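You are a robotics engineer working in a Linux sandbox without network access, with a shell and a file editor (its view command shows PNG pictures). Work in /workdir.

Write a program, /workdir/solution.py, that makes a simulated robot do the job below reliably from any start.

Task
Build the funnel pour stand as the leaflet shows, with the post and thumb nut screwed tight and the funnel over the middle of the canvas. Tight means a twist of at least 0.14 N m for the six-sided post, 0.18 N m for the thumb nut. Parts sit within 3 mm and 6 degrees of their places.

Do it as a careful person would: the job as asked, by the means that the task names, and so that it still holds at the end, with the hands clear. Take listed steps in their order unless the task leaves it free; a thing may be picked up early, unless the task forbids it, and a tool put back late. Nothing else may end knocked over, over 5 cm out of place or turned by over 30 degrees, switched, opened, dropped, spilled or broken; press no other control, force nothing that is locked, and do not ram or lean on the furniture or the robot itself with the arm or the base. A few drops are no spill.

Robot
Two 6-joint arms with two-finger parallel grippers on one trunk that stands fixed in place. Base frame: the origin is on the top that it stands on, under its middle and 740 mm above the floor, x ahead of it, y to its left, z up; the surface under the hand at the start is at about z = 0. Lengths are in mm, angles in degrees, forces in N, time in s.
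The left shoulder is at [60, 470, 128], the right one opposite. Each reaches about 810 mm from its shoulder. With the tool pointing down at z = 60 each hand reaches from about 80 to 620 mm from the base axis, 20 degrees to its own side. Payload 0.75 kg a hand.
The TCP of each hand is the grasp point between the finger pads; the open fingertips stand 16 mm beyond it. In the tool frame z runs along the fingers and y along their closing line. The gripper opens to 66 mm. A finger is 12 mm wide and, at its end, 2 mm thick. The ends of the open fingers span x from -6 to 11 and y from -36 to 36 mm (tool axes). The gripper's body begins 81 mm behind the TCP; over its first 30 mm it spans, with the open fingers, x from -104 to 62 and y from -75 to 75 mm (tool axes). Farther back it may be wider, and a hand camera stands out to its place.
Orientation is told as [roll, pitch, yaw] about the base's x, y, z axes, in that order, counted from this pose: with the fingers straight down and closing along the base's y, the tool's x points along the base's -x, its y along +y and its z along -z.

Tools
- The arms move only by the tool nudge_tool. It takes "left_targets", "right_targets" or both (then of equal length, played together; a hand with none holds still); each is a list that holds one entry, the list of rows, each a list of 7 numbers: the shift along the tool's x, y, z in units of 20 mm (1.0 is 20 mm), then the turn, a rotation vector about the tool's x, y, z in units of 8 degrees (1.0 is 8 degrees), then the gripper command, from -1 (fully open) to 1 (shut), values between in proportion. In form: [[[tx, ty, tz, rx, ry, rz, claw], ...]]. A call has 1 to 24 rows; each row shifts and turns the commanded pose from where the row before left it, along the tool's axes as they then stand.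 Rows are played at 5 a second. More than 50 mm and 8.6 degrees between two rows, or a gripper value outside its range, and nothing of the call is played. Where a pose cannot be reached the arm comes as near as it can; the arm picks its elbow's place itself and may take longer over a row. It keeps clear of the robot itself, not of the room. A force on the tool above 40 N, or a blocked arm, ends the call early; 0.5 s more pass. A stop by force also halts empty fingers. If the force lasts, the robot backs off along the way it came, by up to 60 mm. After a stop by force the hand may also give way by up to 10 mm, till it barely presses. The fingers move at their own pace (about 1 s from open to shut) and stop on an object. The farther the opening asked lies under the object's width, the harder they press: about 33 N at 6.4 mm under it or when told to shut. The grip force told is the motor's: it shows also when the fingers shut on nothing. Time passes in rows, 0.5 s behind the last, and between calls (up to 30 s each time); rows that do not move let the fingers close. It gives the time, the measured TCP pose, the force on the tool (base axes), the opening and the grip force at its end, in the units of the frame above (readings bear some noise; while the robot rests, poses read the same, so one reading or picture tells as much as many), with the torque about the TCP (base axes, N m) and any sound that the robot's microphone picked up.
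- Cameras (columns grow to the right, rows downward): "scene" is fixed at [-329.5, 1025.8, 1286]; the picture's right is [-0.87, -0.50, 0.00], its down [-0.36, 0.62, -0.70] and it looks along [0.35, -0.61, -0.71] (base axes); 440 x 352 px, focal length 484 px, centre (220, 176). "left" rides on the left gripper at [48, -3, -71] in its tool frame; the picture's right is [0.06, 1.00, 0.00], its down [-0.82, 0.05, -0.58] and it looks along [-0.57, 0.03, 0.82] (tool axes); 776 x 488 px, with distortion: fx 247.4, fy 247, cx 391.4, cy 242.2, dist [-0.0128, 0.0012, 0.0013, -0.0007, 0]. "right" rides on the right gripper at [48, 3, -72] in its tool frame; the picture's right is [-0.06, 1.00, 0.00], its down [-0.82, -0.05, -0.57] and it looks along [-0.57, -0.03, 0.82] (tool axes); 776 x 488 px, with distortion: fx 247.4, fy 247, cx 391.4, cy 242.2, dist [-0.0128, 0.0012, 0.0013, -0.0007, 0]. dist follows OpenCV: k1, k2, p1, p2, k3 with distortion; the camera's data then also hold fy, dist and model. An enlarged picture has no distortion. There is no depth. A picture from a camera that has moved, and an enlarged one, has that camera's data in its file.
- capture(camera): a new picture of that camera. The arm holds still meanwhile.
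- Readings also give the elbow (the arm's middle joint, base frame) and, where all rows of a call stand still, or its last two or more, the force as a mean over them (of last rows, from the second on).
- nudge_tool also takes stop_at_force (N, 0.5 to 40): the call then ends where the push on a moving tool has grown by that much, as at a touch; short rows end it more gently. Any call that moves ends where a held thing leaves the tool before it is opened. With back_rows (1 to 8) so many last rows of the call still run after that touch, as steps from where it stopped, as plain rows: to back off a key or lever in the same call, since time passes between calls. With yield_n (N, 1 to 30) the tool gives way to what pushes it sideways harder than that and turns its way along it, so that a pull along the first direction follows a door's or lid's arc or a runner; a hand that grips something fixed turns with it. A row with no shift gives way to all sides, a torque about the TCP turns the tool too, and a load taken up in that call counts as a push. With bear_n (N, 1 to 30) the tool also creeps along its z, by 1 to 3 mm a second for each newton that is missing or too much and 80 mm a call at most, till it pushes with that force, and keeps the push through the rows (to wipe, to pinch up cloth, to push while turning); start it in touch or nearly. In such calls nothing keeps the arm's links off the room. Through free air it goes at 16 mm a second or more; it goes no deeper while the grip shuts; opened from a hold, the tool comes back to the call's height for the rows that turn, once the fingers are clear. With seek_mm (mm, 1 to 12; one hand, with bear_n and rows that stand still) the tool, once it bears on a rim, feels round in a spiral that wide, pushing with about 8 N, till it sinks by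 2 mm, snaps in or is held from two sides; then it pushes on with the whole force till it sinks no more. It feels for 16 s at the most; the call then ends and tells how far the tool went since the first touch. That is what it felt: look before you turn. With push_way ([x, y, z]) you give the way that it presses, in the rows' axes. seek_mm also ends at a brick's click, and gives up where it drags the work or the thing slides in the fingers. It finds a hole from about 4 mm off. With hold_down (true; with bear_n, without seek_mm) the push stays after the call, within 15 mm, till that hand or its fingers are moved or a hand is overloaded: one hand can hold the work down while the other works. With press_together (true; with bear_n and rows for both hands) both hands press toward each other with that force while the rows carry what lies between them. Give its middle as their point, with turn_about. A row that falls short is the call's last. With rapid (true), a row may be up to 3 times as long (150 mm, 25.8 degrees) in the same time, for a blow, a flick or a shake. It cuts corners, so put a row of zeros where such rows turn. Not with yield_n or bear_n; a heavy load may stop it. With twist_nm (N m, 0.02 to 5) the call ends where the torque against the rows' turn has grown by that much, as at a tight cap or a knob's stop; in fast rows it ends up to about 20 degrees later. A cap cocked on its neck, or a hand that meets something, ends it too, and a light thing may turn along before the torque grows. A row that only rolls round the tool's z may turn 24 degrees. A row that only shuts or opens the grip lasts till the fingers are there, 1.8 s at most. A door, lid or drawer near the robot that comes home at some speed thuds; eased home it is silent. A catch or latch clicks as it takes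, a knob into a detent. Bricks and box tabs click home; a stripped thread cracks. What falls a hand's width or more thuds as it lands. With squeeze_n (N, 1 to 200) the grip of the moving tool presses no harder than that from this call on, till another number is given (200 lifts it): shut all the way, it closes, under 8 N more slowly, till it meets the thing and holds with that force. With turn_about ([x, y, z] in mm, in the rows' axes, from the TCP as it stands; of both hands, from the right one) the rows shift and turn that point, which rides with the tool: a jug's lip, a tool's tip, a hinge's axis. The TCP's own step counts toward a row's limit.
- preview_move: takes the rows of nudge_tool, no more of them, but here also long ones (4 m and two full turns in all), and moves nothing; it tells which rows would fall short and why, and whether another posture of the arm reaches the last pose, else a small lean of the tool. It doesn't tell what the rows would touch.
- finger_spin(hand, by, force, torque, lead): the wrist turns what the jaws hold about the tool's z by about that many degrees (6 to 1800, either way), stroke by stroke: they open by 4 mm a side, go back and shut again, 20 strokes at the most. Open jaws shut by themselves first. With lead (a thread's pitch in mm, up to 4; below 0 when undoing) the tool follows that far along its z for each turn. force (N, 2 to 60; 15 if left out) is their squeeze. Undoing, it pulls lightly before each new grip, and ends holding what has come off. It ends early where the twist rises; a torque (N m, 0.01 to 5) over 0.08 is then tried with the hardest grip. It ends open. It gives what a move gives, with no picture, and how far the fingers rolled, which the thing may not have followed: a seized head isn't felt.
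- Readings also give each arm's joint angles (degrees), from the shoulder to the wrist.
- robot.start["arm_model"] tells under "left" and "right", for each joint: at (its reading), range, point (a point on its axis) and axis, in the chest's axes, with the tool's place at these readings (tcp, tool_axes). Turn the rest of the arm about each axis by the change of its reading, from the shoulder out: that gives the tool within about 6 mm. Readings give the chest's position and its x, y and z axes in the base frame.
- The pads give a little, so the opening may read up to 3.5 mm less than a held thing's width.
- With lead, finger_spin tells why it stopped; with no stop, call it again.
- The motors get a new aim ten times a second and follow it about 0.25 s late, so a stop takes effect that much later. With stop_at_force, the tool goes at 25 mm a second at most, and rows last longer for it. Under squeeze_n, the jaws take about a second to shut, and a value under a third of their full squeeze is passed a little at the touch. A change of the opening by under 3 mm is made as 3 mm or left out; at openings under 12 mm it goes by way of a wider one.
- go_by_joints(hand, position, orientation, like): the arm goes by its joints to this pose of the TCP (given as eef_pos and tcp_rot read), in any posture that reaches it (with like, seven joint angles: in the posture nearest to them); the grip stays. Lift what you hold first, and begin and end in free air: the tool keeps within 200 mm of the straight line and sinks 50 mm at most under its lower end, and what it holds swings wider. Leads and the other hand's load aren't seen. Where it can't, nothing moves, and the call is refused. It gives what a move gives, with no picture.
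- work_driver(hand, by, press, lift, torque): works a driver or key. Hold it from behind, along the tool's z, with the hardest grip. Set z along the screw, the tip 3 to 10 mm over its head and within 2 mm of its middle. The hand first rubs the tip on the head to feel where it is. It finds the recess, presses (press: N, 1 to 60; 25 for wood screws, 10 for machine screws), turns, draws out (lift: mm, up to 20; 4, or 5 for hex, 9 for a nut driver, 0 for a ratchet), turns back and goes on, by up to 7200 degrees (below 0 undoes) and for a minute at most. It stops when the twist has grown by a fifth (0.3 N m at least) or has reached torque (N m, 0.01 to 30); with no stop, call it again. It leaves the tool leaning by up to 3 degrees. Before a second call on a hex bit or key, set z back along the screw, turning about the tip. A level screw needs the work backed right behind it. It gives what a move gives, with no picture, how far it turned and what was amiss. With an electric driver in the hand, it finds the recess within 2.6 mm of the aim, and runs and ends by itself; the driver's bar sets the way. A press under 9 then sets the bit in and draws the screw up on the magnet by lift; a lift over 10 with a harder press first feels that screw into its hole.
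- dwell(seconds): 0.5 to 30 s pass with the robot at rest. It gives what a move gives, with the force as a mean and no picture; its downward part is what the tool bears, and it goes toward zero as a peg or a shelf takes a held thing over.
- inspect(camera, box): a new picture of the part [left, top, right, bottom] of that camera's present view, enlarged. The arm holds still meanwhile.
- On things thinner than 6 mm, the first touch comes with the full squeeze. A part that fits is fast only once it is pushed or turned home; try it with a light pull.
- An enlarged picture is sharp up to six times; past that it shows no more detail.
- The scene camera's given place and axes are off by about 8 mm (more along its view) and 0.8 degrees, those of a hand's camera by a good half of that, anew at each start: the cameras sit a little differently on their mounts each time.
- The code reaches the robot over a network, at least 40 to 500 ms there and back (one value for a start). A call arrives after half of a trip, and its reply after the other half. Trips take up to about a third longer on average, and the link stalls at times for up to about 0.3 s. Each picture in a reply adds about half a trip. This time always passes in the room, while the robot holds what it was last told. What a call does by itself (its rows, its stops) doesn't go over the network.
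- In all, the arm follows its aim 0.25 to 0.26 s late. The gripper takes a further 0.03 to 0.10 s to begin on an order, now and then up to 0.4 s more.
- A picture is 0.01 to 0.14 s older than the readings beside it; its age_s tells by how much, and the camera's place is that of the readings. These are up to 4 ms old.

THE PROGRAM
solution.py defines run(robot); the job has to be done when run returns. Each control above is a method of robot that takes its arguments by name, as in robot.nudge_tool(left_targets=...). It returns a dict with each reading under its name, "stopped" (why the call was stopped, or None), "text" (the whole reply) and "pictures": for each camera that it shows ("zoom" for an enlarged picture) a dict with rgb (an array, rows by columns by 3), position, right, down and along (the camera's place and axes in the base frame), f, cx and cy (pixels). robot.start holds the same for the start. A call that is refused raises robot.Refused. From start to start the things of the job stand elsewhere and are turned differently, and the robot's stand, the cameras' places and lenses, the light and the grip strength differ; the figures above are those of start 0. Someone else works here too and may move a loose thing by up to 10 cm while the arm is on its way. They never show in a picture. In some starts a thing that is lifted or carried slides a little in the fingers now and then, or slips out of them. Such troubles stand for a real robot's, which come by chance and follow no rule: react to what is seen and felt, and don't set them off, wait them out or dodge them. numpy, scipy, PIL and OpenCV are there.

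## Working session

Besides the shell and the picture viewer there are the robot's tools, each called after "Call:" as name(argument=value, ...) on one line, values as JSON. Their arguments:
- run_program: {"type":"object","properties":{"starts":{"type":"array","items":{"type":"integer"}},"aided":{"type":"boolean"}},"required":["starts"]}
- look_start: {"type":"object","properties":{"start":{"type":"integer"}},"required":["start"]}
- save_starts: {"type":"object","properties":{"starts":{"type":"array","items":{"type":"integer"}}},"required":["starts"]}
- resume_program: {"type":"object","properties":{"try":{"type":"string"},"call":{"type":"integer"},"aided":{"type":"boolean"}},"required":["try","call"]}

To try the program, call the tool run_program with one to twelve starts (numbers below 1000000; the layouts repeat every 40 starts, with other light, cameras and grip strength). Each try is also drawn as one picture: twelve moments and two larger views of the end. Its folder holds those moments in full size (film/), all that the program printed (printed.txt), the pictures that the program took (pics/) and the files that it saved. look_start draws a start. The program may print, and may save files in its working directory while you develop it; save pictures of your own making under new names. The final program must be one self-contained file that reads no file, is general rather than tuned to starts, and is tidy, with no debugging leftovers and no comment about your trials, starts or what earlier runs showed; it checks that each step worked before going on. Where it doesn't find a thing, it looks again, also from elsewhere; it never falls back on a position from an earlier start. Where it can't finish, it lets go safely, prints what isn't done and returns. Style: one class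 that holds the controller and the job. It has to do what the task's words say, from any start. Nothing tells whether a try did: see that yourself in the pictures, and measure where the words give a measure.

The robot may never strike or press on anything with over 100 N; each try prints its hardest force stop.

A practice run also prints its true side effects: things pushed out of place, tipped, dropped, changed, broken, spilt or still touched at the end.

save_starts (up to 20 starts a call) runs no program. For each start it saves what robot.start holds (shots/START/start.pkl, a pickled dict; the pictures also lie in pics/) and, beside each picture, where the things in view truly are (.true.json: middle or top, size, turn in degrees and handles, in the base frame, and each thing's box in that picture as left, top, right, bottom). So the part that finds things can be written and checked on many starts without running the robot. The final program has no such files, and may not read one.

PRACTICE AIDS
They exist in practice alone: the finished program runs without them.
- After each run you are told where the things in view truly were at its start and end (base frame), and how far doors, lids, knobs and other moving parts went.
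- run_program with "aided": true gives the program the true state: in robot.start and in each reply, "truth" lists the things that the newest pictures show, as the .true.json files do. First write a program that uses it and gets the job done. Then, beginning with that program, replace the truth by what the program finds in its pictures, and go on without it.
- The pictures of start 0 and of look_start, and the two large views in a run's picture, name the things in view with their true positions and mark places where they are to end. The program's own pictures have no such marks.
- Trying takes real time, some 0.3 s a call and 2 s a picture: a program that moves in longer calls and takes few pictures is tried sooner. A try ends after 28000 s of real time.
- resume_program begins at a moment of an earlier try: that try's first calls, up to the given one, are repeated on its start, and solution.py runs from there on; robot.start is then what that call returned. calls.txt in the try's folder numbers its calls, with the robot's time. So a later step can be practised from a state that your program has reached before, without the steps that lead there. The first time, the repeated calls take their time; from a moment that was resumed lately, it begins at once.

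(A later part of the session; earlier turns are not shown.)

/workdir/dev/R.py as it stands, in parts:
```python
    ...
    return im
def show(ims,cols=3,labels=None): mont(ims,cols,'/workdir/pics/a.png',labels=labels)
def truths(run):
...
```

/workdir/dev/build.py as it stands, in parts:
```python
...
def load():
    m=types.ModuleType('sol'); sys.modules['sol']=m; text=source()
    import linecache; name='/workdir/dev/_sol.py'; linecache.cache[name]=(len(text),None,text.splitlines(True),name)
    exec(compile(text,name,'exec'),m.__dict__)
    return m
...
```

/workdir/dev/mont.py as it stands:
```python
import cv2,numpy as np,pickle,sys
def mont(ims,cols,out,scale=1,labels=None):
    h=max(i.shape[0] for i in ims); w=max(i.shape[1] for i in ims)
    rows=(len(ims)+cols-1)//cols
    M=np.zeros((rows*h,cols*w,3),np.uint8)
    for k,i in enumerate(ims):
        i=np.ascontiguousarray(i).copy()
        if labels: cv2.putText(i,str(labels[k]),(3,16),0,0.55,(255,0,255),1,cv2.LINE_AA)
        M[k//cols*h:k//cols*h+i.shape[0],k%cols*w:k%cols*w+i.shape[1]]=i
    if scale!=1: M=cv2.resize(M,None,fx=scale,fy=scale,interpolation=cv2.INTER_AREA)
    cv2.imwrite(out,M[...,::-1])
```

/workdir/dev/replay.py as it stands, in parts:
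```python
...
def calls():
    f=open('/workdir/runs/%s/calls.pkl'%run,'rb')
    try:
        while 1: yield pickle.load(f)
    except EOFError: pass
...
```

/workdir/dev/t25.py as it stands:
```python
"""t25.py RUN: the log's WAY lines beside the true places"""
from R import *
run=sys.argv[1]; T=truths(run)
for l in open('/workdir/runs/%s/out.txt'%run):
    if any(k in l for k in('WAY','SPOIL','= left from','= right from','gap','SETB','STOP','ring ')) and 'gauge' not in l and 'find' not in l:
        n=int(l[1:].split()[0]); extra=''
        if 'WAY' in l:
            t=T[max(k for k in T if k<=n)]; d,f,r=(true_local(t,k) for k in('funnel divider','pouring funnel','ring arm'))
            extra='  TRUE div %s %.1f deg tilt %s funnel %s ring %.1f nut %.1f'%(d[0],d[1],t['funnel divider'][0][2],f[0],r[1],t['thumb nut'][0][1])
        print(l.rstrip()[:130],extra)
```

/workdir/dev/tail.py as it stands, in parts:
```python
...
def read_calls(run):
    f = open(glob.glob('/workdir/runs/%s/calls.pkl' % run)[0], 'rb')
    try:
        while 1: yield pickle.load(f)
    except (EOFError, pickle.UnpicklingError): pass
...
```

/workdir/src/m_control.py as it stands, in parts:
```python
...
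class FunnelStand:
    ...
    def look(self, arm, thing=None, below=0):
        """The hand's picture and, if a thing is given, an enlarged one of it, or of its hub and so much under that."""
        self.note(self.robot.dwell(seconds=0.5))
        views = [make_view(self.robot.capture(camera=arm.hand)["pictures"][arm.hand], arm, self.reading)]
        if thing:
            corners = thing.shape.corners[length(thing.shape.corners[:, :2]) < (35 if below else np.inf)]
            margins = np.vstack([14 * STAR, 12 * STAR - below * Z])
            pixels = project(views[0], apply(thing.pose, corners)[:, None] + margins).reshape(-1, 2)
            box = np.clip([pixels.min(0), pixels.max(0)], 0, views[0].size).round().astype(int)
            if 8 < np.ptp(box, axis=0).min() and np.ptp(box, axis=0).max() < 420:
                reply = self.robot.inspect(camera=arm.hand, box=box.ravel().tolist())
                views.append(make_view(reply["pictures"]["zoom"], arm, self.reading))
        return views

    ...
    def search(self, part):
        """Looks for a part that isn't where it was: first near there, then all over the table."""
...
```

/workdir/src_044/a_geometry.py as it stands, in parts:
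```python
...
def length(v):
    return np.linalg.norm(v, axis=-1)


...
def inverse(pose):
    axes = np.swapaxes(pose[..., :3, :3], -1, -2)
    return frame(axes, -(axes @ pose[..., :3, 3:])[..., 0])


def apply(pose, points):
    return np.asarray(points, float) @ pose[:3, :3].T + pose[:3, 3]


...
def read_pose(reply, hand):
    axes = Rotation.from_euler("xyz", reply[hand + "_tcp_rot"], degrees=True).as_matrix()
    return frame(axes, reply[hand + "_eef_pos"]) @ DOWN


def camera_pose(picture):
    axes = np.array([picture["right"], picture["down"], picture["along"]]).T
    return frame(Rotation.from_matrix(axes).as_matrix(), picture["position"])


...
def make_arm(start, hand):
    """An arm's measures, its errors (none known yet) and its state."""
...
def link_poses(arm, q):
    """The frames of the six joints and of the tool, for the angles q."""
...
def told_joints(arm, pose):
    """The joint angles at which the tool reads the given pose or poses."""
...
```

Call:
run_program(starts=[201,226,207,210,219,241], aided=true)

```text
start 201: the program ran to its end; ended at 1823 s after 988 calls; force stops 0; side effects: none; picture: runs/046_start201/film.png
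truly, at the start (base frame, mm): drip pan middle [355.0, 10.0, 11.0], turned -90.0 degrees; canvas riser middle [461.0, 334.0, 21.0], turned -79.0 degrees; canvas riser middle [411.0, 187.0, 21.0], turned 75.0 degrees; canvas riser middle [259.0, 136.0, 12.0], turned -10.0 degrees; canvas riser middle [320.0, 158.0, 19.0], turned 10.0 degrees; small canvas middle [325.0, 275.0, 49.0], turned -90.0 degrees; spacer sleeve middle [458.0, -123.0, 17.0], turned -40.0 degrees; ring arm middle [335.0, -300.0, 16.0], turned -90.0 degrees; pouring funnel middle [484.0, -233.0, 43.0], turned -1.0 degrees; funnel divider middle [379.0, -182.0, 28.0], turned 137.0 degrees; six-sided post middle [455.0, -335.0, 82.0], turned 90.0 degrees; thumb nut middle [242.0, -204.0, 14.0], turned 103.0 degrees; funnel board middle [365.0, -255.0, 31.0], turned -90.0 degrees; riser board middle [365.0, 275.0, 21.0], turned -90.0 degrees; funnel stand leaflet middle [648.0, 54.0, 133.0], turned -90.0 degrees; red painting t-shirt middle [306.0, -529.0, 35.0], its own corners (two of the hem, then the upper outer ends) [[246.0, -553.0, 1.0], [297.0, -506.0, 1.0], [412.0, -540.0, 1.0], [330.0, -568.0, 1.0]], the middle of its top edge [322.0, -550.0, 77.0], 17% lying open
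truly, at the end (base frame, mm): drip pan middle [200.0, -18.0, 11.0], turned -100.0 degrees; canvas riser middle [129.0, -66.0, 23.0], turned 42.0 degrees; canvas riser middle [200.0, -79.0, 23.0], turned -167.0 degrees; small canvas middle [176.0, -14.0, 46.0], turned 79.0 degrees; spacer sleeve middle [279.0, -32.0, 101.0], turned 101.0 degrees; ring arm middle [219.0, -21.0, 136.0], turned -101.0 degrees; pouring funnel middle [176.0, -14.0, 121.0], turned -82.0 degrees; funnel divider middle [177.0, -13.0, 159.0], turned -101.0 degrees; six-sided post middle [278.0, -32.0, 84.0], turned 35.0 degrees; thumb nut middle [278.0, -32.0, 154.0], turned -89.0 degrees; riser board middle [365.0, 275.0, 21.0], turned -90.0 degrees; red painting t-shirt middle [306.0, -529.0, 35.0], its own corners (two of the hem, then the upper outer ends) [[246.0, -553.0, 1.0], [297.0, -506.0, 1.0], [412.0, -540.0, 1.0], [330.0, -568.0, 1.0]], the middle of its top edge [322.0, -550.0, 77.0], 17% lying open; funnel board middle [363.0, -256.0, 31.0], turned -90.0 degrees; yellow towel middle [335.0, 536.0, 22.0], its own corners [[279.0, 580.0, 1.0], [241.0, 496.0, 28.0], [267.0, 469.0, 1.0], [475.0, 474.0, 3.0]], 28% lying open
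The stand is built.

start 226: the program ran to its end; ended at 1759 s after 992 calls; force stops 0; side effects: none; picture: runs/046_start226/film.png
truly, at the start (base frame, mm): drip pan middle [319.0, -51.0, 11.0], turned 8.0 degrees; canvas riser middle [401.0, 302.0, 21.0], turned 93.0 degrees; canvas riser middle [358.0, 147.0, 21.0], turned 59.0 degrees; canvas riser middle [401.0, 205.0, 21.0], turned -85.0 degrees; canvas riser middle [411.0, 129.0, 21.0], turned 93.0 degrees; small canvas middle [276.0, 208.0, 49.0], turned -87.0 degrees; spacer sleeve middle [402.0, -337.0, 31.0], turned 92.0 degrees; ring arm middle [283.0, -362.0, 16.0], turned -88.0 degrees; pouring funnel middle [384.0, -253.0, 49.0], turned 92.0 degrees; funnel divider middle [299.0, -256.0, 28.0], turned 112.0 degrees; six-sided post middle [404.0, -392.0, 82.0], turned 92.0 degrees; thumb nut middle [195.0, -253.0, 14.0], turned 166.0 degrees; funnel board middle [312.0, -315.0, 31.0], turned -88.0 degrees; riser board middle [316.0, 210.0, 21.0], turned -87.0 degrees; funnel stand leaflet middle [576.0, -36.0, 133.0], turned -88.0 degrees; red painting t-shirt middle [256.0, -579.0, 35.0], its own corners (two of the hem, then the upper outer ends) [[197.0, -603.0, 1.0], [247.0, -556.0, 1.0], [362.0, -589.0, 1.0], [281.0, -618.0, 1.0]], the middle of its top edge [272.0, -600.0, 77.0], 17% lying open
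truly, at the end (base frame, mm): drip pan middle [214.0, -56.0, 11.0], turned 18.0 degrees; canvas riser middle [153.0, -63.0, 23.0], turned 18.0 degrees; canvas riser middle [290.0, -96.0, 23.0], turned -178.0 degrees; canvas riser middle [175.0, -132.0, 23.0], turned 109.0 degrees; small canvas middle [222.0, -80.0, 46.0], turned -162.0 degrees; spacer sleeve middle [190.0, 21.0, 101.0], turned 136.0 degrees; ring arm middle [209.0, -37.0, 136.0], turned 18.0 degrees; pouring funnel middle [221.0, -80.0, 121.0], turned 168.0 degrees; funnel divider middle [221.0, -81.0, 159.0], turned -164.0 degrees; six-sided post middle [190.0, 20.0, 84.0], turned 168.0 degrees; thumb nut middle [190.0, 20.0, 154.0], turned -75.0 degrees; funnel board middle [309.0, -316.0, 31.0], turned -89.0 degrees; yellow towel middle [285.0, 486.0, 22.0], its own corners [[229.0, 531.0, 1.0], [191.0, 446.0, 28.0], [217.0, 419.0, 1.0], [424.0, 424.0, 3.0]], 28% lying open; riser board middle [316.0, 210.0, 21.0], turned -87.0 degrees; red painting t-shirt middle [256.0, -579.0, 35.0], its own corners (two of the hem, then the upper outer ends) [[197.0, -603.0, 1.0], [247.0, -556.0, 1.0], [362.0, -589.0, 1.0], [281.0, -618.0, 1.0]], the middle of its top edge [272.0, -600.0, 77.0], 17% lying open
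Setback: something is in the left hand's way
The stand is built.

start 207: the program ran to its end; ended at 1902 s after 1019 calls; force stops 0; side effects: none; picture: runs/046_start207/film.png
truly, at the start (base frame, mm): drip pan middle [336.0, -84.0, 11.0], turned -95.0 degrees; canvas riser middle [263.0, 83.0, 21.0], turned 102.0 degrees; canvas riser middle [381.0, 76.0, 21.0], turned -110.0 degrees; canvas riser middle [378.0, 293.0, 19.0], turned 14.0 degrees; canvas riser middle [359.0, 129.0, 21.0], turned 86.0 degrees; small canvas middle [275.0, 175.0, 49.0], turned -90.0 degrees; spacer sleeve middle [322.0, -299.0, 31.0], turned 153.0 degrees; ring arm middle [313.0, -421.0, 16.0], turned -153.0 degrees; pouring funnel middle [451.0, -319.0, 22.0], turned -154.0 degrees; funnel divider middle [248.0, -293.0, 28.0], turned -20.0 degrees; six-sided post middle [405.0, -435.0, 82.0], turned 90.0 degrees; thumb nut middle [142.0, -313.0, 8.0], turned 80.0 degrees; riser board middle [315.0, 175.0, 21.0], turned -90.0 degrees; funnel stand leaflet middle [585.0, -90.0, 133.0], turned -90.0 degrees; funnel board middle [315.0, -355.0, 31.0], turned -90.0 degrees
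truly, at the end (base frame, mm): drip pan middle [192.0, -62.0, 11.0], turned -105.0 degrees; canvas riser middle [117.0, -103.0, 23.0], turned 71.0 degrees; canvas riser middle [218.0, -8.0, 23.0], turned 156.0 degrees; canvas riser middle [186.0, -123.0, 23.0], turned -166.0 degrees; small canvas middle [167.0, -57.0, 46.0], turned -107.0 degrees; spacer sleeve middle [269.0, -83.0, 101.0], turned 27.0 degrees; ring arm middle [211.0, -68.0, 136.0], turned -105.0 degrees; pouring funnel middle [168.0, -56.0, 121.0], turned -162.0 degrees; funnel divider middle [167.0, -54.0, 158.0], turned -14.0 degrees; six-sided post middle [269.0, -83.0, 84.0], turned -28.0 degrees; thumb nut middle [269.0, -83.0, 154.0], turned -47.0 degrees; yellow towel middle [285.0, 436.0, 22.0], its own corners [[229.0, 480.0, 1.0], [191.0, 396.0, 28.0], [217.0, 369.0, 1.0], [425.0, 374.0, 3.0]], 28% lying open; funnel board middle [312.0, -355.0, 31.0], turned -90.0 degrees; riser board middle [314.0, 181.0, 21.0], turned -90.0 degrees; red painting t-shirt middle [256.0, -629.0, 35.0], its own corners (two of the hem, then the upper outer ends) [[196.0, -653.0, 1.0], [247.0, -606.0, 1.0], [362.0, -640.0, 1.0], [280.0, -668.0, 1.0]], the middle of its top edge [272.0, -650.0, 77.0], 17% lying open
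The stand is built.

start 210: the program ran to its end; ended at 1817 s after 1035 calls; force stops 0; side effects: none; picture: runs/046_start210/film.png
truly, at the start (base frame, mm): drip pan middle [382.0, 69.0, 11.0], turned -92.0 degrees; canvas riser middle [363.0, 217.0, 21.0], turned 117.0 degrees; canvas riser middle [455.0, 354.0, 21.0], turned 90.0 degrees; canvas riser middle [397.0, 282.0, 21.0], turned -9.0 degrees; canvas riser middle [445.0, 273.0, 21.0], turned -142.0 degrees; small canvas middle [325.0, 325.0, 49.0], turned -90.0 degrees; spacer sleeve middle [431.0, -85.0, 9.0], turned -4.0 degrees; ring arm middle [331.0, -284.0, 16.0], turned -107.0 degrees; pouring funnel middle [485.0, -121.0, 43.0], turned 166.0 degrees; funnel divider middle [279.0, -113.0, 28.0], turned 61.0 degrees; six-sided post middle [432.0, -302.0, 82.0], turned 84.0 degrees; thumb nut middle [241.0, -183.0, 14.0], turned 128.0 degrees; riser board middle [365.0, 325.0, 21.0], turned -90.0 degrees; funnel board middle [351.0, -213.0, 31.0], turned -96.0 degrees; funnel stand leaflet middle [635.0, 60.0, 133.0], turned -90.0 degrees; yellow towel middle [335.0, 586.0, 22.0], its own corners [[279.0, 631.0, 1.0], [241.0, 546.0, 28.0], [267.0, 519.0, 1.0], [474.0, 524.0, 3.0]], 28% lying open
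truly, at the end (base frame, mm): drip pan middle [185.0, 31.0, 11.0], turned -82.0 degrees; canvas riser middle [133.0, -36.0, 23.0], turned 66.0 degrees; canvas riser middle [204.0, -28.0, 23.0], turned 132.0 degrees; small canvas middle [160.0, 26.0, 46.0], turned 98.0 degrees; spacer sleeve middle [265.0, 41.0, 101.0], turned 105.0 degrees; ring arm middle [205.0, 33.0, 136.0], turned -82.0 degrees; pouring funnel middle [161.0, 26.0, 121.0], turned 45.0 degrees; funnel divider middle [161.0, 25.0, 159.0], turned 7.0 degrees; six-sided post middle [264.0, 41.0, 84.0], turned 157.0 degrees; thumb nut middle [264.0, 41.0, 154.0], turned 144.0 degrees; red painting t-shirt middle [306.0, -479.0, 35.0], its own corners (two of the hem, then the upper outer ends) [[247.0, -503.0, 1.0], [297.0, -456.0, 1.0], [412.0, -489.0, 1.0], [331.0, -518.0, 1.0]], the middle of its top edge [322.0, -500.0, 77.0], 17% lying open; riser board middle [365.0, 325.0, 21.0], turned -90.0 degrees; funnel board middle [350.0, -213.0, 31.0], turned -97.0 degrees; yellow towel middle [335.0, 586.0, 22.0], its own corners [[279.0, 631.0, 1.0], [241.0, 546.0, 28.0], [267.0, 519.0, 1.0], [474.0, 524.0, 3.0]], 28% lying open
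The stand is built.

start 219: the program ran to its end; ended at 1731 s after 911 calls; force stops 0; side effects: none; picture: runs/046_start219/film.png
truly, at the start (base frame, mm): drip pan middle [374.0, 46.0, 11.0], turned -178.0 degrees; canvas riser middle [462.0, 418.0, 21.0], turned 90.0 degrees; canvas riser middle [411.0, 231.0, 21.0], turned 179.0 degrees; canvas riser middle [463.0, 302.0, 21.0], turned 90.0 degrees; canvas riser middle [463.0, 244.0, 21.0], turned 90.0 degrees; small canvas middle [333.0, 330.0, 49.0], turned -90.0 degrees; spacer sleeve middle [416.0, -304.0, 31.0], turned -55.0 degrees; ring arm middle [335.0, -250.0, 16.0], turned -90.0 degrees; pouring funnel middle [440.0, -145.0, 49.0], turned 90.0 degrees; funnel divider middle [289.0, -159.0, 28.0], turned 29.0 degrees; six-sided post middle [455.0, -285.0, 82.0], turned 90.0 degrees; thumb nut middle [200.0, -219.0, 8.0], turned -9.0 degrees; riser board middle [373.0, 330.0, 21.0], turned -90.0 degrees; funnel board middle [365.0, -205.0, 31.0], turned -90.0 degrees; funnel stand leaflet middle [637.0, 79.0, 133.0], turned -88.0 degrees; red painting t-shirt middle [306.0, -479.0, 35.0], its own corners (two of the hem, then the upper outer ends) [[246.0, -503.0, 1.0], [297.0, -456.0, 1.0], [412.0, -490.0, 1.0], [330.0, -518.0, 1.0]], the middle of its top edge [322.0, -500.0, 77.0], 17% lying open
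truly, at the end (base frame, mm): drip pan middle [213.0, 23.0, 11.0], turned -178.0 degrees; canvas riser middle [274.0, 14.0, 23.0], turned 1.0 degrees; canvas riser middle [153.0, 10.0, 23.0], turned -88.0 degrees; small canvas middle [212.0, 47.0, 46.0], turned 2.0 degrees; spacer sleeve middle [215.0, -57.0, 101.0], turned 143.0 degrees; ring arm middle [214.0, 3.0, 136.0], turned -179.0 degrees; pouring funnel middle [212.0, 49.0, 121.0], turned 31.0 degrees; funnel divider middle [213.0, 48.0, 159.0], turned -89.0 degrees; six-sided post middle [215.0, -57.0, 84.0], turned 47.0 degrees; thumb nut middle [215.0, -57.0, 154.0], turned 34.0 degrees; red painting t-shirt middle [306.0, -479.0, 35.0], its own corners (two of the hem, then the upper outer ends) [[246.0, -503.0, 1.0], [297.0, -456.0, 1.0], [412.0, -490.0, 1.0], [330.0, -518.0, 1.0]], the middle of its top edge [322.0, -500.0, 77.0], 17% lying open; riser board middle [373.0, 327.0, 21.0], turned -89.0 degrees; funnel board middle [364.0, -205.0, 31.0], turned -90.0 degrees; yellow towel middle [335.0, 586.0, 22.0], its own corners [[279.0, 630.0, 1.0], [241.0, 546.0, 28.0], [267.0, 519.0, 1.0], [475.0, 524.0, 3.0]], 28% lying open
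The stand is built.

start 241: the program ran to its end; ended at 2012 s after 955 calls; force stops 0; side effects: none; picture: runs/046_start241/film.png
truly, at the start (base frame, mm): drip pan middle [355.0, 10.0, 11.0], turned -90.0 degrees; canvas riser middle [461.0, 334.0, 21.0], turned -79.0 degrees; canvas riser middle [411.0, 187.0, 21.0], turned 75.0 degrees; canvas riser middle [259.0, 136.0, 12.0], turned -10.0 degrees; canvas riser middle [320.0, 158.0, 19.0], turned 10.0 degrees; small canvas middle [325.0, 275.0, 49.0], turned -90.0 degrees; spacer sleeve middle [458.0, -123.0, 17.0], turned -40.0 degrees; ring arm middle [335.0, -300.0, 16.0], turned -90.0 degrees; pouring funnel middle [484.0, -233.0, 43.0], turned -1.0 degrees; funnel divider middle [379.0, -182.0, 28.0], turned 137.0 degrees; six-sided post middle [455.0, -335.0, 82.0], turned 90.0 degrees; thumb nut middle [242.0, -204.0, 14.0], turned 103.0 degrees; funnel board middle [365.0, -255.0, 31.0], turned -90.0 degrees; riser board middle [365.0, 275.0, 21.0], turned -90.0 degrees; funnel stand leaflet middle [648.0, 54.0, 133.0], turned -90.0 degrees; red painting t-shirt middle [306.0, -529.0, 35.0], its own corners (two of the hem, then the upper outer ends) [[246.0, -553.0, 1.0], [297.0, -506.0, 1.0], [412.0, -540.0, 1.0], [330.0, -568.0, 1.0]], the middle of its top edge [322.0, -550.0, 77.0], 17% lying open
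truly, at the end (base frame, mm): drip pan middle [203.0, -21.0, 11.0], turned -92.0 degrees; canvas riser middle [140.0, -80.0, 23.0], turned 29.0 degrees; canvas riser middle [213.0, -82.0, 23.0], turned 36.0 degrees; small canvas middle [178.0, -20.0, 46.0], turned 88.0 degrees; spacer sleeve middle [283.0, -24.0, 101.0], turned 110.0 degrees; ring arm middle [223.0, -22.0, 136.0], turned -92.0 degrees; pouring funnel middle [178.0, -21.0, 121.0], turned 94.0 degrees; funnel divider middle [178.0, -21.0, 159.0], turned -92.0 degrees; six-sided post middle [283.0, -24.0, 84.0], turned -92.0 degrees; thumb nut middle [283.0, -24.0, 154.0], turned 149.0 degrees; riser board middle [365.0, 275.0, 21.0], turned -90.0 degrees; red painting t-shirt middle [306.0, -529.0, 35.0], its own corners (two of the hem, then the upper outer ends) [[246.0, -553.0, 1.0], [297.0, -506.0, 1.0], [412.0, -540.0, 1.0], [330.0, -568.0, 1.0]], the middle of its top edge [322.0, -550.0, 77.0], 17% lying open; funnel board middle [363.0, -255.0, 31.0], turned -91.0 degrees; yellow towel middle [335.0, 536.0, 22.0], its own corners [[279.0, 580.0, 1.0], [241.0, 496.0, 28.0], [267.0, 469.0, 1.0], [475.0, 474.0, 3.0]], 28% lying open
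The stand is built.
```

```bash
cd /workdir; cp solution_044.py solution.py; cd dev; for s in 201 226 207 210 219 241; do echo == $s; python3 t25.py 046_start$s | grep "WAY\|SPOIL\|SETB" | cut -c1-150; done
```

```text
== 201
#897  WAY [-0.2  0.5 -0. ]   TRUE div [-0.6 -0.5] -1.0 deg tilt 0 funnel [-0.6 -0.5] ring -1.0 nut -89.0
#897  SPOIL 
#925  WAY [ 1.7 -1.5  0. ]   TRUE div [-1.9  1.3] -1.0 deg tilt 0 funnel [-0.8  0.5] ring -1.0 nut -89.0
#956  WAY [-0.8  0.7 -0. ]   TRUE div [-0.6 -0.5] 0.0 deg tilt 0 funnel [-0.8  0.5] ring -1.0 nut -89.0
#956  SPOIL 
#986  WAY [ 0.6 -2.1 -0. ]   TRUE div [-0.9  1.5] -1.0 deg tilt 0 funnel [0.2 0.7] ring -1.0 nut -89.0
== 226
#326      SETBACK something is in the left hand's way 
#905  WAY [0.5 0.1 0. ]   TRUE div [-0.4  1. ] 0.0 deg tilt 0 funnel [0.5 0.7] ring 0.0 nut -75.0
#905  SPOIL 
#931  WAY [-1.7 -0.2  0. ]   TRUE div [1.8 1.3] -1.0 deg tilt 0 funnel [1.5 0.3] ring 0.0 nut -75.0
#961  WAY [-0.1  1.3  0. ]   TRUE div [ 0.2 -0.3] -1.0 deg tilt 0 funnel [ 0.2 -0.3] ring 0.0 nut -75.0
#990  WAY [ 2.2  1.8 -0. ]   TRUE div [-1.1 -0.9] -2.0 deg tilt 0 funnel [-0.8  0. ] ring 0.0 nut -75.0
== 207
#939  WAY [-2.3 -0.9 -0. ]   TRUE div [2.3 0.8] -1.0 deg tilt 0 funnel [1.4 0.5] ring 0.0 nut -47.0
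#965  WAY [-2.2  2.1 -0. ]   TRUE div [ 2.2 -2.4] 0.0 deg tilt 0 funnel [ 0.7 -0.7] ring 0.0 nut -47.0
#992  WAY [-2.  -1.2 -0. ]   TRUE div [2.3 0.8] -1.0 deg tilt 0 funnel [1.4 0.5] ring 0.0 nut -47.0
#1018 WAY [1.1 0.8 0. ]   TRUE div [-1.3 -1.2] 1.0 deg tilt 0 funnel [0.4 0.3] ring 0.0 nut -47.0
== 210
#951  WAY [ 0.5 -2.3  0. ]   TRUE div [-0.1  2.8] -1.0 deg tilt 0 funnel [0.8 1.7] ring 0.0 nut 144.0
#980  WAY [ 0.3  0.2 -0. ]   TRUE div [ 0.5 -0.3] -1.0 deg tilt 0 funnel [0.6 0.7] ring 0.0 nut 144.0
#980  SPOIL 
#1008 WAY [ 0.4  1.3 -0. ]   TRUE div [ 0.3 -1.3] -1.0 deg tilt 0 funnel [-0.5 -0.2] ring 0.0 nut 144.0
#1034 WAY [-2.3  0.   0. ]   TRUE div [2.6 0.4] -1.0 deg tilt 0 funnel [1.6 0.5] ring 0.0 nut 144.0
== 219
#821  WAY [ 0.2  1.4 -0. ]   TRUE div [ 0.1 -1. ] -1.0 deg tilt 0 funnel [-0.9 -1. ] ring -1.0 nut 34.0
#851  WAY [-1.6 -0.5 -0. ]   TRUE div [1.2 0.9] -1.0 deg tilt 0 funnel [ 0.1 -0. ] ring -1.0 nut 34.0
#879  WAY [-0.5  1.5 -0. ]   TRUE div [ 0.1 -1. ] -2.0 deg tilt 0 funnel [ 0.1 -0. ] ring -1.0 nut 34.0
#910  WAY [ 0.8  0.5 -0. ]   TRUE div [-0.9  0. ] -1.0 deg tilt 0 funnel [ 0.1 -1. ] ring -1.0 nut 34.0
== 241
#873  WAY [ 1.4 -0.2  0. ]   TRUE div [-0.2  1. ] 1.0 deg tilt 0 funnel [-0.1 -0. ] ring 0.0 nut 149.0
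#901  WAY [-0.9  0.6 -0. ]   TRUE div [ 0.9 -1. ] 0.0 deg tilt 0 funnel [0.9 0. ] ring 0.0 nut 149.0
#901  SPOIL 
#927  WAY [-1.2  0.6 -0. ]   TRUE div [ 1.9 -0.9] 1.0 deg tilt 0 funnel [0.9 0. ] ring 0.0 nut 149.0
#954  WAY [ 0.2 -0.   0. ]   TRUE div [0.9 0. ] 0.0 deg tilt 0 funnel [0.9 0. ] ring 0.0 nut 149.0
```

```bash
cd /workdir/dev; grep -n -B14 -A14 SETBACK ../runs/046_start226/out.txt | cut -c1-170
```

```text
79-#278      track_pan True [214.  -57.    0.6] t0 h17 0.75/0.94 
80-#290      feel_down True foot [ 0.3 -0.7  7.4] 
81-#291      lower True miss [-0.5  0.4  0.4] F[-2.8  8.9  7. ] gap 23.0 
82-#303    track_pan True [214.1 -57.6   0.7] t0 h17 0.73/0.97 
83-#303    find riser [291.  -98.3   8.5] t0 h14 0.78/0.15 
84-#303    on_seat True [ 1.3 -0.6 -0.4] 
85-#303  STEP 7
86-#303  install_canvas
87-#312    find canvas [277.5 205.7  41.1] t0 h93 0.69/0.73 
88-#312    move_canvas canvas
89-#312      plan_canvas 11.1 pick [284.8 142.3  49.1] lean 90>73 tilt 35 place [ 161.8 -104.4   46.5] lean 90>-3 tilt 30 (4s)
90-#316      confirm [277.1 207.3  40.7] t0 h93 0.78 
91-#320      take_hold canvas in tool [ 27.6 -18.2  54.9] h59 F[0.  3.1 0. ] gap 16.4 
92-#325      measure_grip in tool [30.6 -7.9 56.6] axis [ -0.3 100.   -1.2] h2 0.69 
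93:#326      SETBACK something is in the left hand's way
94-#326  recover
95-#337    track_pan True [214.8 -57.7  -0.6] t0 h17 0.79/0.92 
96-#337    place_pan 30.0
97-#337      plan_pan_place [214.8 -57.7  -0.6] t0 h17 
98-#337  STEP 7
99-#337  install_canvas
100-#346    find canvas [275.8 245.   33.9] t22 h93 0.59/0.75 
101-#346    move_canvas canvas
102-#346      plan_canvas 3.7 pick [236.8 257.1  36.7] lean 86>12 tilt 20 place [222.5 -41.6  45.5] lean 90>-63 tilt 25 
103-#350      confirm [275.5 246.1  33.9] t22 h92 0.76 
104-#355      take_hold canvas in tool [-20.6 -23.7  35.4] h2 F[ 0.9 -4.3  0.4] gap 15.2 
105-#360      measure_grip in tool [-13.9  -8.4  39.5] axis [ -0.5 100.   -0.4] h0 0.69 
106-#375    track_pan True [215.  -58.   -0.7] t0 h17 0.80/0.93 
107-#375    gauge canvas [5.3 4.4 0.7 4.1] 0.78 
```

```bash
cd /workdir/dev; cat c.py; python3 c.py 046_start226 319 329 left; python3 - <<'E'
from R import *
for n,nm,kw,r in read_calls('046_start226'):
    if n in(322,323,326): print(n,nm,r['text'][:900],'\n')
E
```

```text
import sys,numpy as np
from R import *
run,lo,hi,h=sys.argv[1],int(sys.argv[2]),int(sys.argv[3]),sys.argv[4]
for n,name,kw,r in read_calls(run):
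    if lo<=n<=hi and h+'_eef_pos' in r:
        rows=np.array(kw.get(h+'_targets',[[[0]*7]])[0])
        print(n,name[:5],len(rows),'d',(read_pose(r,h)[:3,:3]@rows[:,:3].sum(0)*20),'pos',np.array(r[h+'_eef_pos']),'yaw',r[h+'_tcp_rot'][2],'F',np.array(r[h+'_contact_force']),'T',100*np.array(r[h+'_wrist_torque']),'gap',r[h+'_finger_gap'],r['stopped'] or '')
319 nudge 8 d [ 1.5  0.9 26.4] pos [293.1 158.8  85.6] yaw -18.4 F [ 0.2 -2.6 -7.2] T [-30.   6.  -8.] gap 65.9 
320 nudge 2 d [0. 0. 0.] pos [297.1 162.1  93.7] yaw -17.5 F [0.  3.1 0. ] T [ 24. -12.  10.] gap 16.4 
321 nudge 9 d [-4.1 -1.6 37.1] pos [289.4 157.3 122.2] yaw -19.1 F [ 0.9 -1.4 -8.1] T [-28.  -3. -11.] gap 14.8 
322 nudge 24 d [-192.3 -153.7   40.1] pos [209.6 -61.3 202.8] yaw -78.8 F [-0.4 -0.4  1.2] T [12.  0. 24.] gap 14.8 
323 nudge 13 d [-57.  -45.4 -81.4] pos [178.2 -91.5 207.8] yaw -88.0 F [ 2.7 23.5 -2.9] T [ 4. 21. 14.] gap 14.8 
324 dwell 1 d [0. 0. 0.] pos [178.2 -91.9 207.9] yaw -88.0 F [ 2.6 23.4 -3.4] T [ 7. 20. 14.] gap 14.8 
326 nudge 9 d [-16.9 -22.3 -91.5] pos [178.2 -92.  207. ] yaw -88.1 F [ 2.5 23.3 -2.5] T [ 3. 21. 10.] gap 14.8 
327 nudge 2 d [-0. -0.  0.] pos [178.2 -92.1 207. ] yaw -88.1 F [ 2.5 23.1 -2.1] T [ 7. 17.  8.] gap 14.8 
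328 nudge 20 d [-75.3 281.2 -53.7] pos [299.7 161.  157.5] yaw -16.9 F [  7.3 -16.5  -2.8] T [-21. -15. -25.] gap 14.8 
329 nudge 23 d [ -2.1   1.  -74.7] pos [297.5 164.6 100.2] yaw -17.1 F [ 0.  -1.7  9.6] T [68. -9. 30.] gap 15.2 
322 nudge_tool t: 560.5
left_eef_pos: [209.6, -61.3, 202.8]
left_tcp_rot: [66.4, -3.4, -78.8]
left_contact_force: [-0.4, -0.4, 1.2]
left_wrist_torque: [0.12, 0.0, 0.24]
left_finger_gap: 14.8
left_grasp_force: 33.7
left_joint angles: [93.2, 48.1, 0.0, 42.1, -65.9, 101.7, 9.1]
left_elbow: [46.0, 207.1, 284.0]
right_eef_pos: [201.9, -345.1, 259.2]
right_tcp_rot: [-0.7, -1.8, -1.5]
right_contact_force: [0.3, 1.0, 0.1]
right_wrist_torque: [-0.03, -0.06, 0.0]
right_finger_gap: 65.5
right_grasp_force: 0.0
right_joint angles: [43.2, -32.4, 0.0, 113.6, -1.7, 97.9, 44.4]
right_elbow: [-19.9, -544.9, 412.9]
left joints allow a turn about the tool's z of: [180.0, -160.0]
chest position: [-0.1, 0.1, 128.1]
chest axes: [[1.0, 0.0, 0.0], [0.0, 1.0, 0.0], [0.0, 0.0, 1.0]] 

323 nudge_tool t: 561.8
left_eef_pos: [178.2, -91.5, 207.8]
left_tcp_rot: [70.2, -2.0, -88.0]
left_contact_force: [2.7, 23.5, -2.9]
left_wrist_torque: [0.04, 0.21, 0.14]
left_finger_gap: 14.8
left_grasp_force: 33.5
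left_joint angles: [97.0, 50.7, 0.0, 38.7, -70.1, 98.0, 4.3]
left_elbow: [27.0, 202.1, 272.0]
left hand out of reach, approached as far as the arm can: row 3 (row 3: the arm would meet the robot's body; short by 5.0 mm and 1.0 degrees)
right_eef_pos: [201.9, -345.1, 259.2]
right_tcp_rot: [-0.7, -1.8, -1.5]
right_contact_force: [1.4, 1.4, 0.5]
right_wrist_torque: [0.02, -0.04, 0.0]
right_finger_gap: 65.5
right_grasp_force: 0.0
right_joint angles: [43.2, -32.4, 0.0, 113.6, -1.7, 97.9, 44.4]
right_elbow: [-19.9, -544.9, 412.9]
left joints allow a turn about the tool's z of: [180.0, -170.0]
chest position: [-0.1, 0.1, 128.1]
chest axes: [[1.0, 0.0, 0.0], [0.0, 1.0, 0.0], [0.0, 0.0, 1.0]] 

326 nudge_tool t: 564.2
left_eef_pos: [178.2, -92.0, 207.0]
left_tcp_rot: [70.2, -2.1, -88.1]
left_contact_force: [2.5, 23.3, -2.5]
left_wrist_torque: [0.03, 0.21, 0.1]
left_finger_gap: 14.8
left_grasp_force: 33.0
left_joint angles: [97.0, 50.9, 0.0, 38.5, -70.2, 98.0, 4.3]
left_elbow: [26.8, 202.2, 270.9]
left hand out of reach, approached as far as the arm can: row 1 (row 1: the arm would meet the robot's body; short by 8.0 mm and 1.0 degrees)
right_eef_pos: [201.9, -345.1, 259.3]
right_tcp_rot: [-0.7, -1.8, -1.5]
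right_contact_force: [1.1, 1.3, 0.4]
right_wrist_torque: [-0.01, -0.02, 0.0]
right_finger_gap: 65.5
right_grasp_force: 0.0
right_joint angles: [43.2, -32.4, 0.0, 113.6, -1.7, 97.9, 44.4]
right_elbow: [-19.9, -544.9, 412.9]
left joints allow a turn about the tool's z of: [180.0, -170.0]
chest position: [-0.1, 0.1, 128.1]
chest axes: [[1.0, 0.0, 0.0], [0.0, 1.0, 0.0], [0.0, 0.0, 1.0]] 
```

```bash
cd /workdir/dev; for s in 207 210 226; do python3 t25.py 046_start$s | tail -13 | cut -c1-150; done
```

```text
#939  WAY [-2.3 -0.9 -0. ]   TRUE div [2.3 0.8] -1.0 deg tilt 0 funnel [1.4 0.5] ring 0.0 nut -47.0
#946  = right from [167.8 -59.2 182. ] lean 15>6 by [-0.3  2.5  0. ] got [-3.1  1.2 -0. ] 
#946  F[ -1.4 -10.   -1.7] gap 12.8 
#953  ring 0.36 
#965  WAY [-2.2  2.1 -0. ]   TRUE div [ 2.2 -2.4] 0.0 deg tilt 0 funnel [ 0.7 -0.7] ring 0.0 nut -47.0
#973  = right from [168.3 -59.6 182.1] lean 15>121 by [2.6 1.6 0. ] got [3.7 0.4 0. ] 
#973  F[-3.  -6.1 -1.6] gap 12.8 
#980  ring 0.72 
#992  WAY [-2.  -1.2 -0. ]   TRUE div [2.3 0.8] -1.0 deg tilt 0 funnel [1.4 0.5] ring 0.0 nut -47.0
#999  = right from [170.8 -58.  182.6] lean 0>15 by [-0.6  2.2  0. ] got [-1.2  3.9  0. ] 
#999  F[-0.3  1.2  5.7] gap 12.8 
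#1006 ring 0.00 
#1018 WAY [1.1 0.8 0. ]   TRUE div [-1.3 -1.2] 1.0 deg tilt 0 funnel [0.4 0.3] ring 0.0 nut -47.0
#961  = left from [159.7  26.2 182.6] lean 0>-70 by [-2.2 -0.8  0. ] got [-2.6 -0.6  0. ] 
#961  F[  3.4 -15.4   3.5] gap 12.9 
#968  ring -1.00 
#980  WAY [ 0.3  0.2 -0. ]   TRUE div [ 0.5 -0.3] -1.0 deg tilt 0 funnel [0.6 0.7] ring 0.0 nut 144.0
#980  SPOIL 
#989  = left from [157.7  24.8 182.7] lean 0>65 by [-1.4  0.6  0. ] got [-1.2 -0.9  0. ] 
#989  F[  2.1 -13.2   3.9] gap 12.7 
#996  ring -0.97 
#1008 WAY [ 0.4  1.3 -0. ]   TRUE div [ 0.3 -1.3] -1.0 deg tilt 0 funnel [-0.5 -0.2] ring 0.0 nut 144.0
#1015 = left from [156.2  25.7 182.8] lean 0>-99 by [ 1.3 -0.2  0. ] got [ 3.1 -2.5  0. ] 
#1015 F[-2.9 14.8  0.9] gap 12.9 
#1022 ring -0.40 
#1034 WAY [-2.3  0.   0. ]   TRUE div [2.6 0.4] -1.0 deg tilt 0 funnel [1.6 0.5] ring 0.0 nut 144.0
#905  SPOIL 
#912  = right from [221.5 -82.  182.5] lean 0>-68 by [2.2 0.9 0. ] got [2.5 0.2 0. ] 
#912  F[ -3.8 -11.   -3.4] gap 12.9 
#919  ring -0.01 
#931  WAY [-1.7 -0.2  0. ]   TRUE div [1.8 1.3] -1.0 deg tilt 0 funnel [1.5 0.3] ring 0.0 nut -75.0
#942  = right from [223.7 -81.2 182.8] lean 0>-67 by [-1.6 -0.7  0. ] got [-1.8 -2.5 -0. ] 
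#942  F[-2.3 -5.6  0.1] gap 12.9 
#949  ring -0.57 
#961  WAY [-0.1  1.3  0. ]   TRUE div [ 0.2 -0.3] -1.0 deg tilt 0 funnel [ 0.2 -0.3] ring 0.0 nut -75.0
#971  = right from [220.4 -83.9 182.1] lean 15>21 by [-0.5  1.2  0. ] got [-2.6 -0.1  0. ] 
#971  F[ -2.2 -11.   -4.4] gap 12.9 
#978  ring -1.05 
#990  WAY [ 2.2  1.8 -0. ]   TRUE div [-1.1 -0.9] -2.0 deg tilt 0 funnel [-0.8  0. ] ring 0.0 nut -75.0
```

```bash
cd /workdir/dev; cat > t26.py <<'E'
"""t26.py GLOBS: calls in which the arm fell short, and how near its links came to the trunk's axis"""
from R import *
import glob,os,sys,re,collections
for run in sorted(map(os.path.basename,sum((glob.glob('/workdir/runs/'+g) for g in sys.argv[1:]),[]))):
    if not os.path.exists('/workdir/runs/%s/calls.pkl'%run): continue
    hits=[]; near={}
    arms=None
    for n,nm,kw,r in read_calls(run):
        if arms is None:
            try:
                import pickle; st=pickle.load(open('/workdir/shots/0/start.pkl','rb')); arms={h:make_arm(st,h) for h in('left','right')}
            except Exception as e: print(e); raise
        if 'left_eef_pos' not in r: continue
        for h,a in arms.items():
            q=told_joints(a,read_pose(r,h)); L=link_poses(a,q); e,w,t=L[2][:3,3],L[3][:3,3],L[6][:3,3]
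            pts=np.vstack([np.linspace(e,w,30),np.linspace(w,t,20)]); d=length(pts[:,:2]); k=d.argmin()
            if d[k]<near.get(h,(999,))[0]: near[h]=(d[k],n,k,pts[k])
            m=re.search(h+r' hand out of reach.*?\((.*)\)',r['text'])
            if m: hits.append((n,h,m[1][:75],'%.0f'%d[k],k,pts[k].round()))
    print(run,' | '.join('%s %.0f #%d k%d %s'%(h,*v[:3],v[3].round()) for h,v in near.items()))
    for x in hits[:4]: print('     ',*x)
    if len(hits)>4: print('      ...',len(hits))
E
ls ../shots | head -3; python3 t26.py '035*' '039*' '041*' '042*' '043*' '046*'
```

```text
0
1
10
035_start54 left 112 #371 k49 [112.   6.  79.] | right 65 #444 k29 [ 58. -29. 370.]
035_start55 left 106 #979 k32 [ 58.  89. 377.] | right 79 #452 k29 [ 73. -28. 361.]
035_start56 left 28 #593 k29 [ 25.  11. 408.] | right 30 #647 k29 [ 30.  -5. 380.]
035_start57 left 125 #248 k20 [124.  16. 276.] | right 63 #437 k29 [ 52. -35. 365.]
035_start59 left 58 #923 k29 [ 30.  50. 388.] | right 91 #675 k29 [ 72. -55. 385.]
035_start60 left 107 #289 k23 [106.  15. 277.] | right 57 #452 k29 [ 46. -34. 364.]
035_start61 left 125 #260 k29 [115.  48. 253.] | right 79 #459 k29 [ 65. -45. 372.]
035_start62 left 127 #221 k26 [125.  19. 305.] | right 67 #900 k29 [ 64. -17. 435.]
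039_start68 left 161 #253 k26 [158.  35. 267.] | right 44 #643 k29 [ 21. -39. 409.]
039_start69 left 124 #213 k20 [122.  22. 275.] | right 62 #724 k29 [ 61. -12. 454.]
039_start70 left 39 #448 k29 [ 32.  22. 361.] | right 120 #330 k49 [102. -64.  94.]
039_start71 left 93 #308 k26 [ 93.   7. 304.] | right 60 #475 k29 [ 57. -20. 364.]
039_start72 left 76 #515 k29 [ 75.  11. 315.] | right 115 #561 k27 [115. -10. 377.]
039_start73 left 126 #343 k28 [125.  17. 287.] | right 78 #486 k29 [ 64. -44. 365.]
041_start72 left 76 #859 k29 [ 74.  14. 392.] | right 69 #172 k23 [ 69.   2. 269.]
041_start74 left 122 #304 k20 [120.  17. 277.] | right 62 #433 k29 [ 56. -26. 349.]
041_start75 left 124 #279 k49 [88. 87. 94.] | right 39 #507 k29 [ 39.  -5. 362.]
      559 right row 1: the arm can't take that pose from this posture; short by 0.0 mm and  239 19 [221. -93. 302.]
041_start77 left 125 #288 k21 [124.  19. 268.] | right 78 #453 k29 [ 64. -44. 367.]
      321 left row 23: the arm would meet the robot's body; short by 5.0 mm and 0.0 degree 438 49 [294. 325.  74.]
      325 left row 1: the arm would meet the robot's body; short by 4.0 mm and 0.0 degrees 438 49 [295. 324.  73.]
      326 left row 1: the arm would meet the robot's body; short by 4.0 mm and 0.0 degrees 438 49 [295. 324.  73.]
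      327 left row 1: the arm would meet the robot's body; short by 4.0 mm and 0.0 degrees 438 49 [294. 324.  73.]
      ... 5
041_start78 left 36 #616 k29 [ 30.  20. 408.] | right 123 #120 k24 [122. -14. 265.]
041_start88 left 105 #317 k29 [ 47.  94. 187.] | right 61 #441 k29 [ 61.   4. 362.]
042_start104 left 125 #244 k29 [123.  22. 414.] | right 260 #26 k19 [ 234. -113.  412.]
      191 left row 3: the arm would meet the robot's body; short by 1.0 mm and 5.0 degrees 269 29 [ 47. 265. 208.]
      196 left row 3: the arm would meet the robot's body; short by 3.0 mm and 5.0 degrees 272 29 [ 47. 268. 203.]
      213 left row 16: the arm would meet the robot's body; short by 25.0 mm and 1.0 degre 271 29 [ 20. 270. 237.]
      218 left row 5: the arm would meet the robot's body; short by 7.0 mm and 0.0 degrees 273 29 [ 26. 272. 193.]
      ... 10
042_start105 left 138 #230 k49 [132.  39.  67.] | right 39 #543 k29 [ 34. -19. 348.]
042_start118 left 37 #665 k29 [ 33.  15. 405.] | right 115 #126 k23 [114. -16. 264.]
042_start119 left 114 #205 k29 [ 73.  87. 248.] | right 70 #523 k29 [ 63. -30. 363.]
042_start81 left 94 #356 k28 [ 94.   4. 275.] | right 50 #434 k29 [ 42. -27. 359.]
042_start82 left 91 #297 k29 [ 88.  22. 258.] | right 59 #431 k29 [ 50. -30. 362.]
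043_start116 left 23 #576 k29 [ 22.   7. 403.] | right 83 #735 k29 [ 83.  -1. 414.]
043_start120 left 117 #712 k23 [116.  16. 365.] | right 70 #574 k28 [ 70.  -6. 386.]
043_start123 left 94 #286 k28 [ 93.   8. 270.] | right 62 #410 k29 [ 58. -21. 369.]
043_start138 left 134 #441 k29 [123.  53. 424.] | right 55 #549 k29 [ 55.  -5. 453.]
043_start144 left 51 #505 k29 [ 38.  34. 358.] | right 141 #213 k29 [  62. -127.  254.]
043_start145 left 122 #288 k20 [121.  15. 275.] | right 41 #422 k29 [ 37. -19. 358.]
046_start201 left 109 #281 k21 [109.  14. 271.] | right 49 #417 k29 [ 41. -26. 361.]
046_start207 left 89 #307 k29 [ 65.  61. 329.] | right 68 #872 k29 [ 68.   1. 418.]
046_start210 left 37 #1027 k29 [ 26.  26. 436.] | right 129 #231 k31 [  63. -113.  242.]
046_start219 left 50 #873 k29 [ 22.  45. 393.] | right 85 #607 k29 [ 60. -60. 389.]
046_start226 left 4 #323 k20 [  2.  -3. 274.] | right 69 #640 k29 [ 58. -37. 459.]
      323 left row 3: the arm would meet the robot's body; short by 5.0 mm and 1.0 degrees 4 20 [  2.  -3. 274.]
      326 left row 1: the arm would meet the robot's body; short by 8.0 mm and 1.0 degrees 4 20 [  2.  -3. 274.]
046_start241 left 116 #272 k19 [116.  14. 267.] | right 53 #463 k29 [ 48. -22. 354.]
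```

View /workdir/runs/046_start226/film.png

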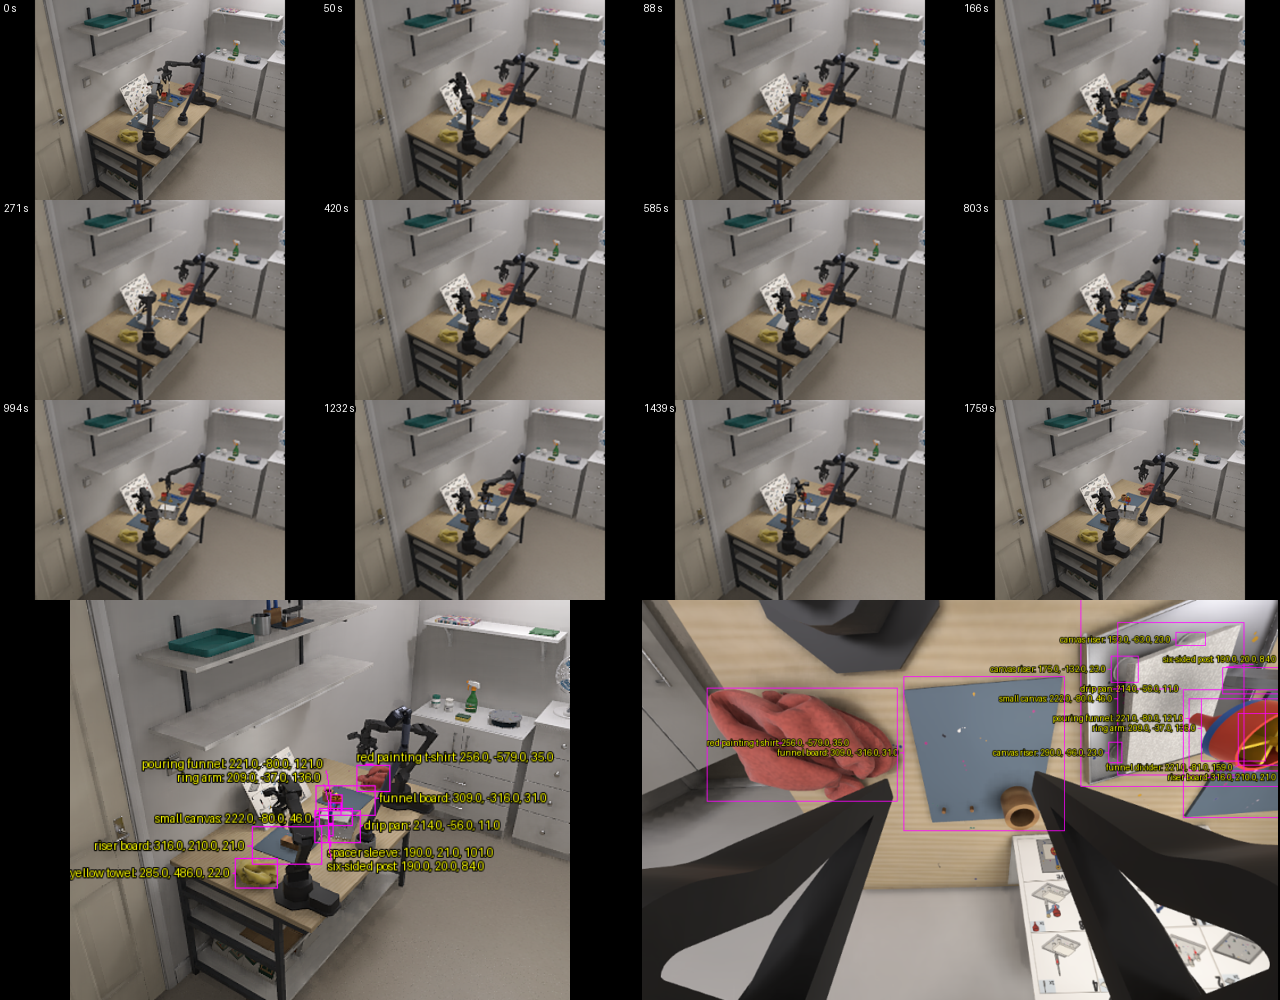

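```bash
cd /workdir; ls runs/046_start226/film | head -20; cat > dev/t27.py <<'E'
from R import *
import pickle
st=pickle.load(open('/workdir/shots/0/start.pkl','rb')); p=st['pictures']['scene']; C=camera_pose(p)
im=cv2.resize(p['rgb'][...,::-1].copy(),None,fx=3,fy=3,interpolation=cv2.INTER_CUBIC)
def pr(P):
    c=apply(inverse(C),P); return (c[...,:2]/c[...,2:]*p['f']+[p['cx'],p['cy']]+.5)*3
for x in (0,-100,-200):
  for z in range(0,501,100):
    u=pr(np.array([x,0,z])); cv2.circle(im,tuple(u.astype(int).tolist()),3,(0,255,0),-1); cv2.putText(im,'%d,%d'%(x,z),tuple((u+5).astype(int).tolist()),0,.4,(0,255,255))
cv2.imwrite('/workdir/pics/a.png',im)
E
cd dev; python3 t27.py
```

```text
00_0s.png
01_50s.png
02_88s.png
03_166s.png
04_271s.png
05_420s.png
06_585s.png
07_803s.png
08_994s.png
09_1232s.png
10_1439s.png
11_1759s.png
```

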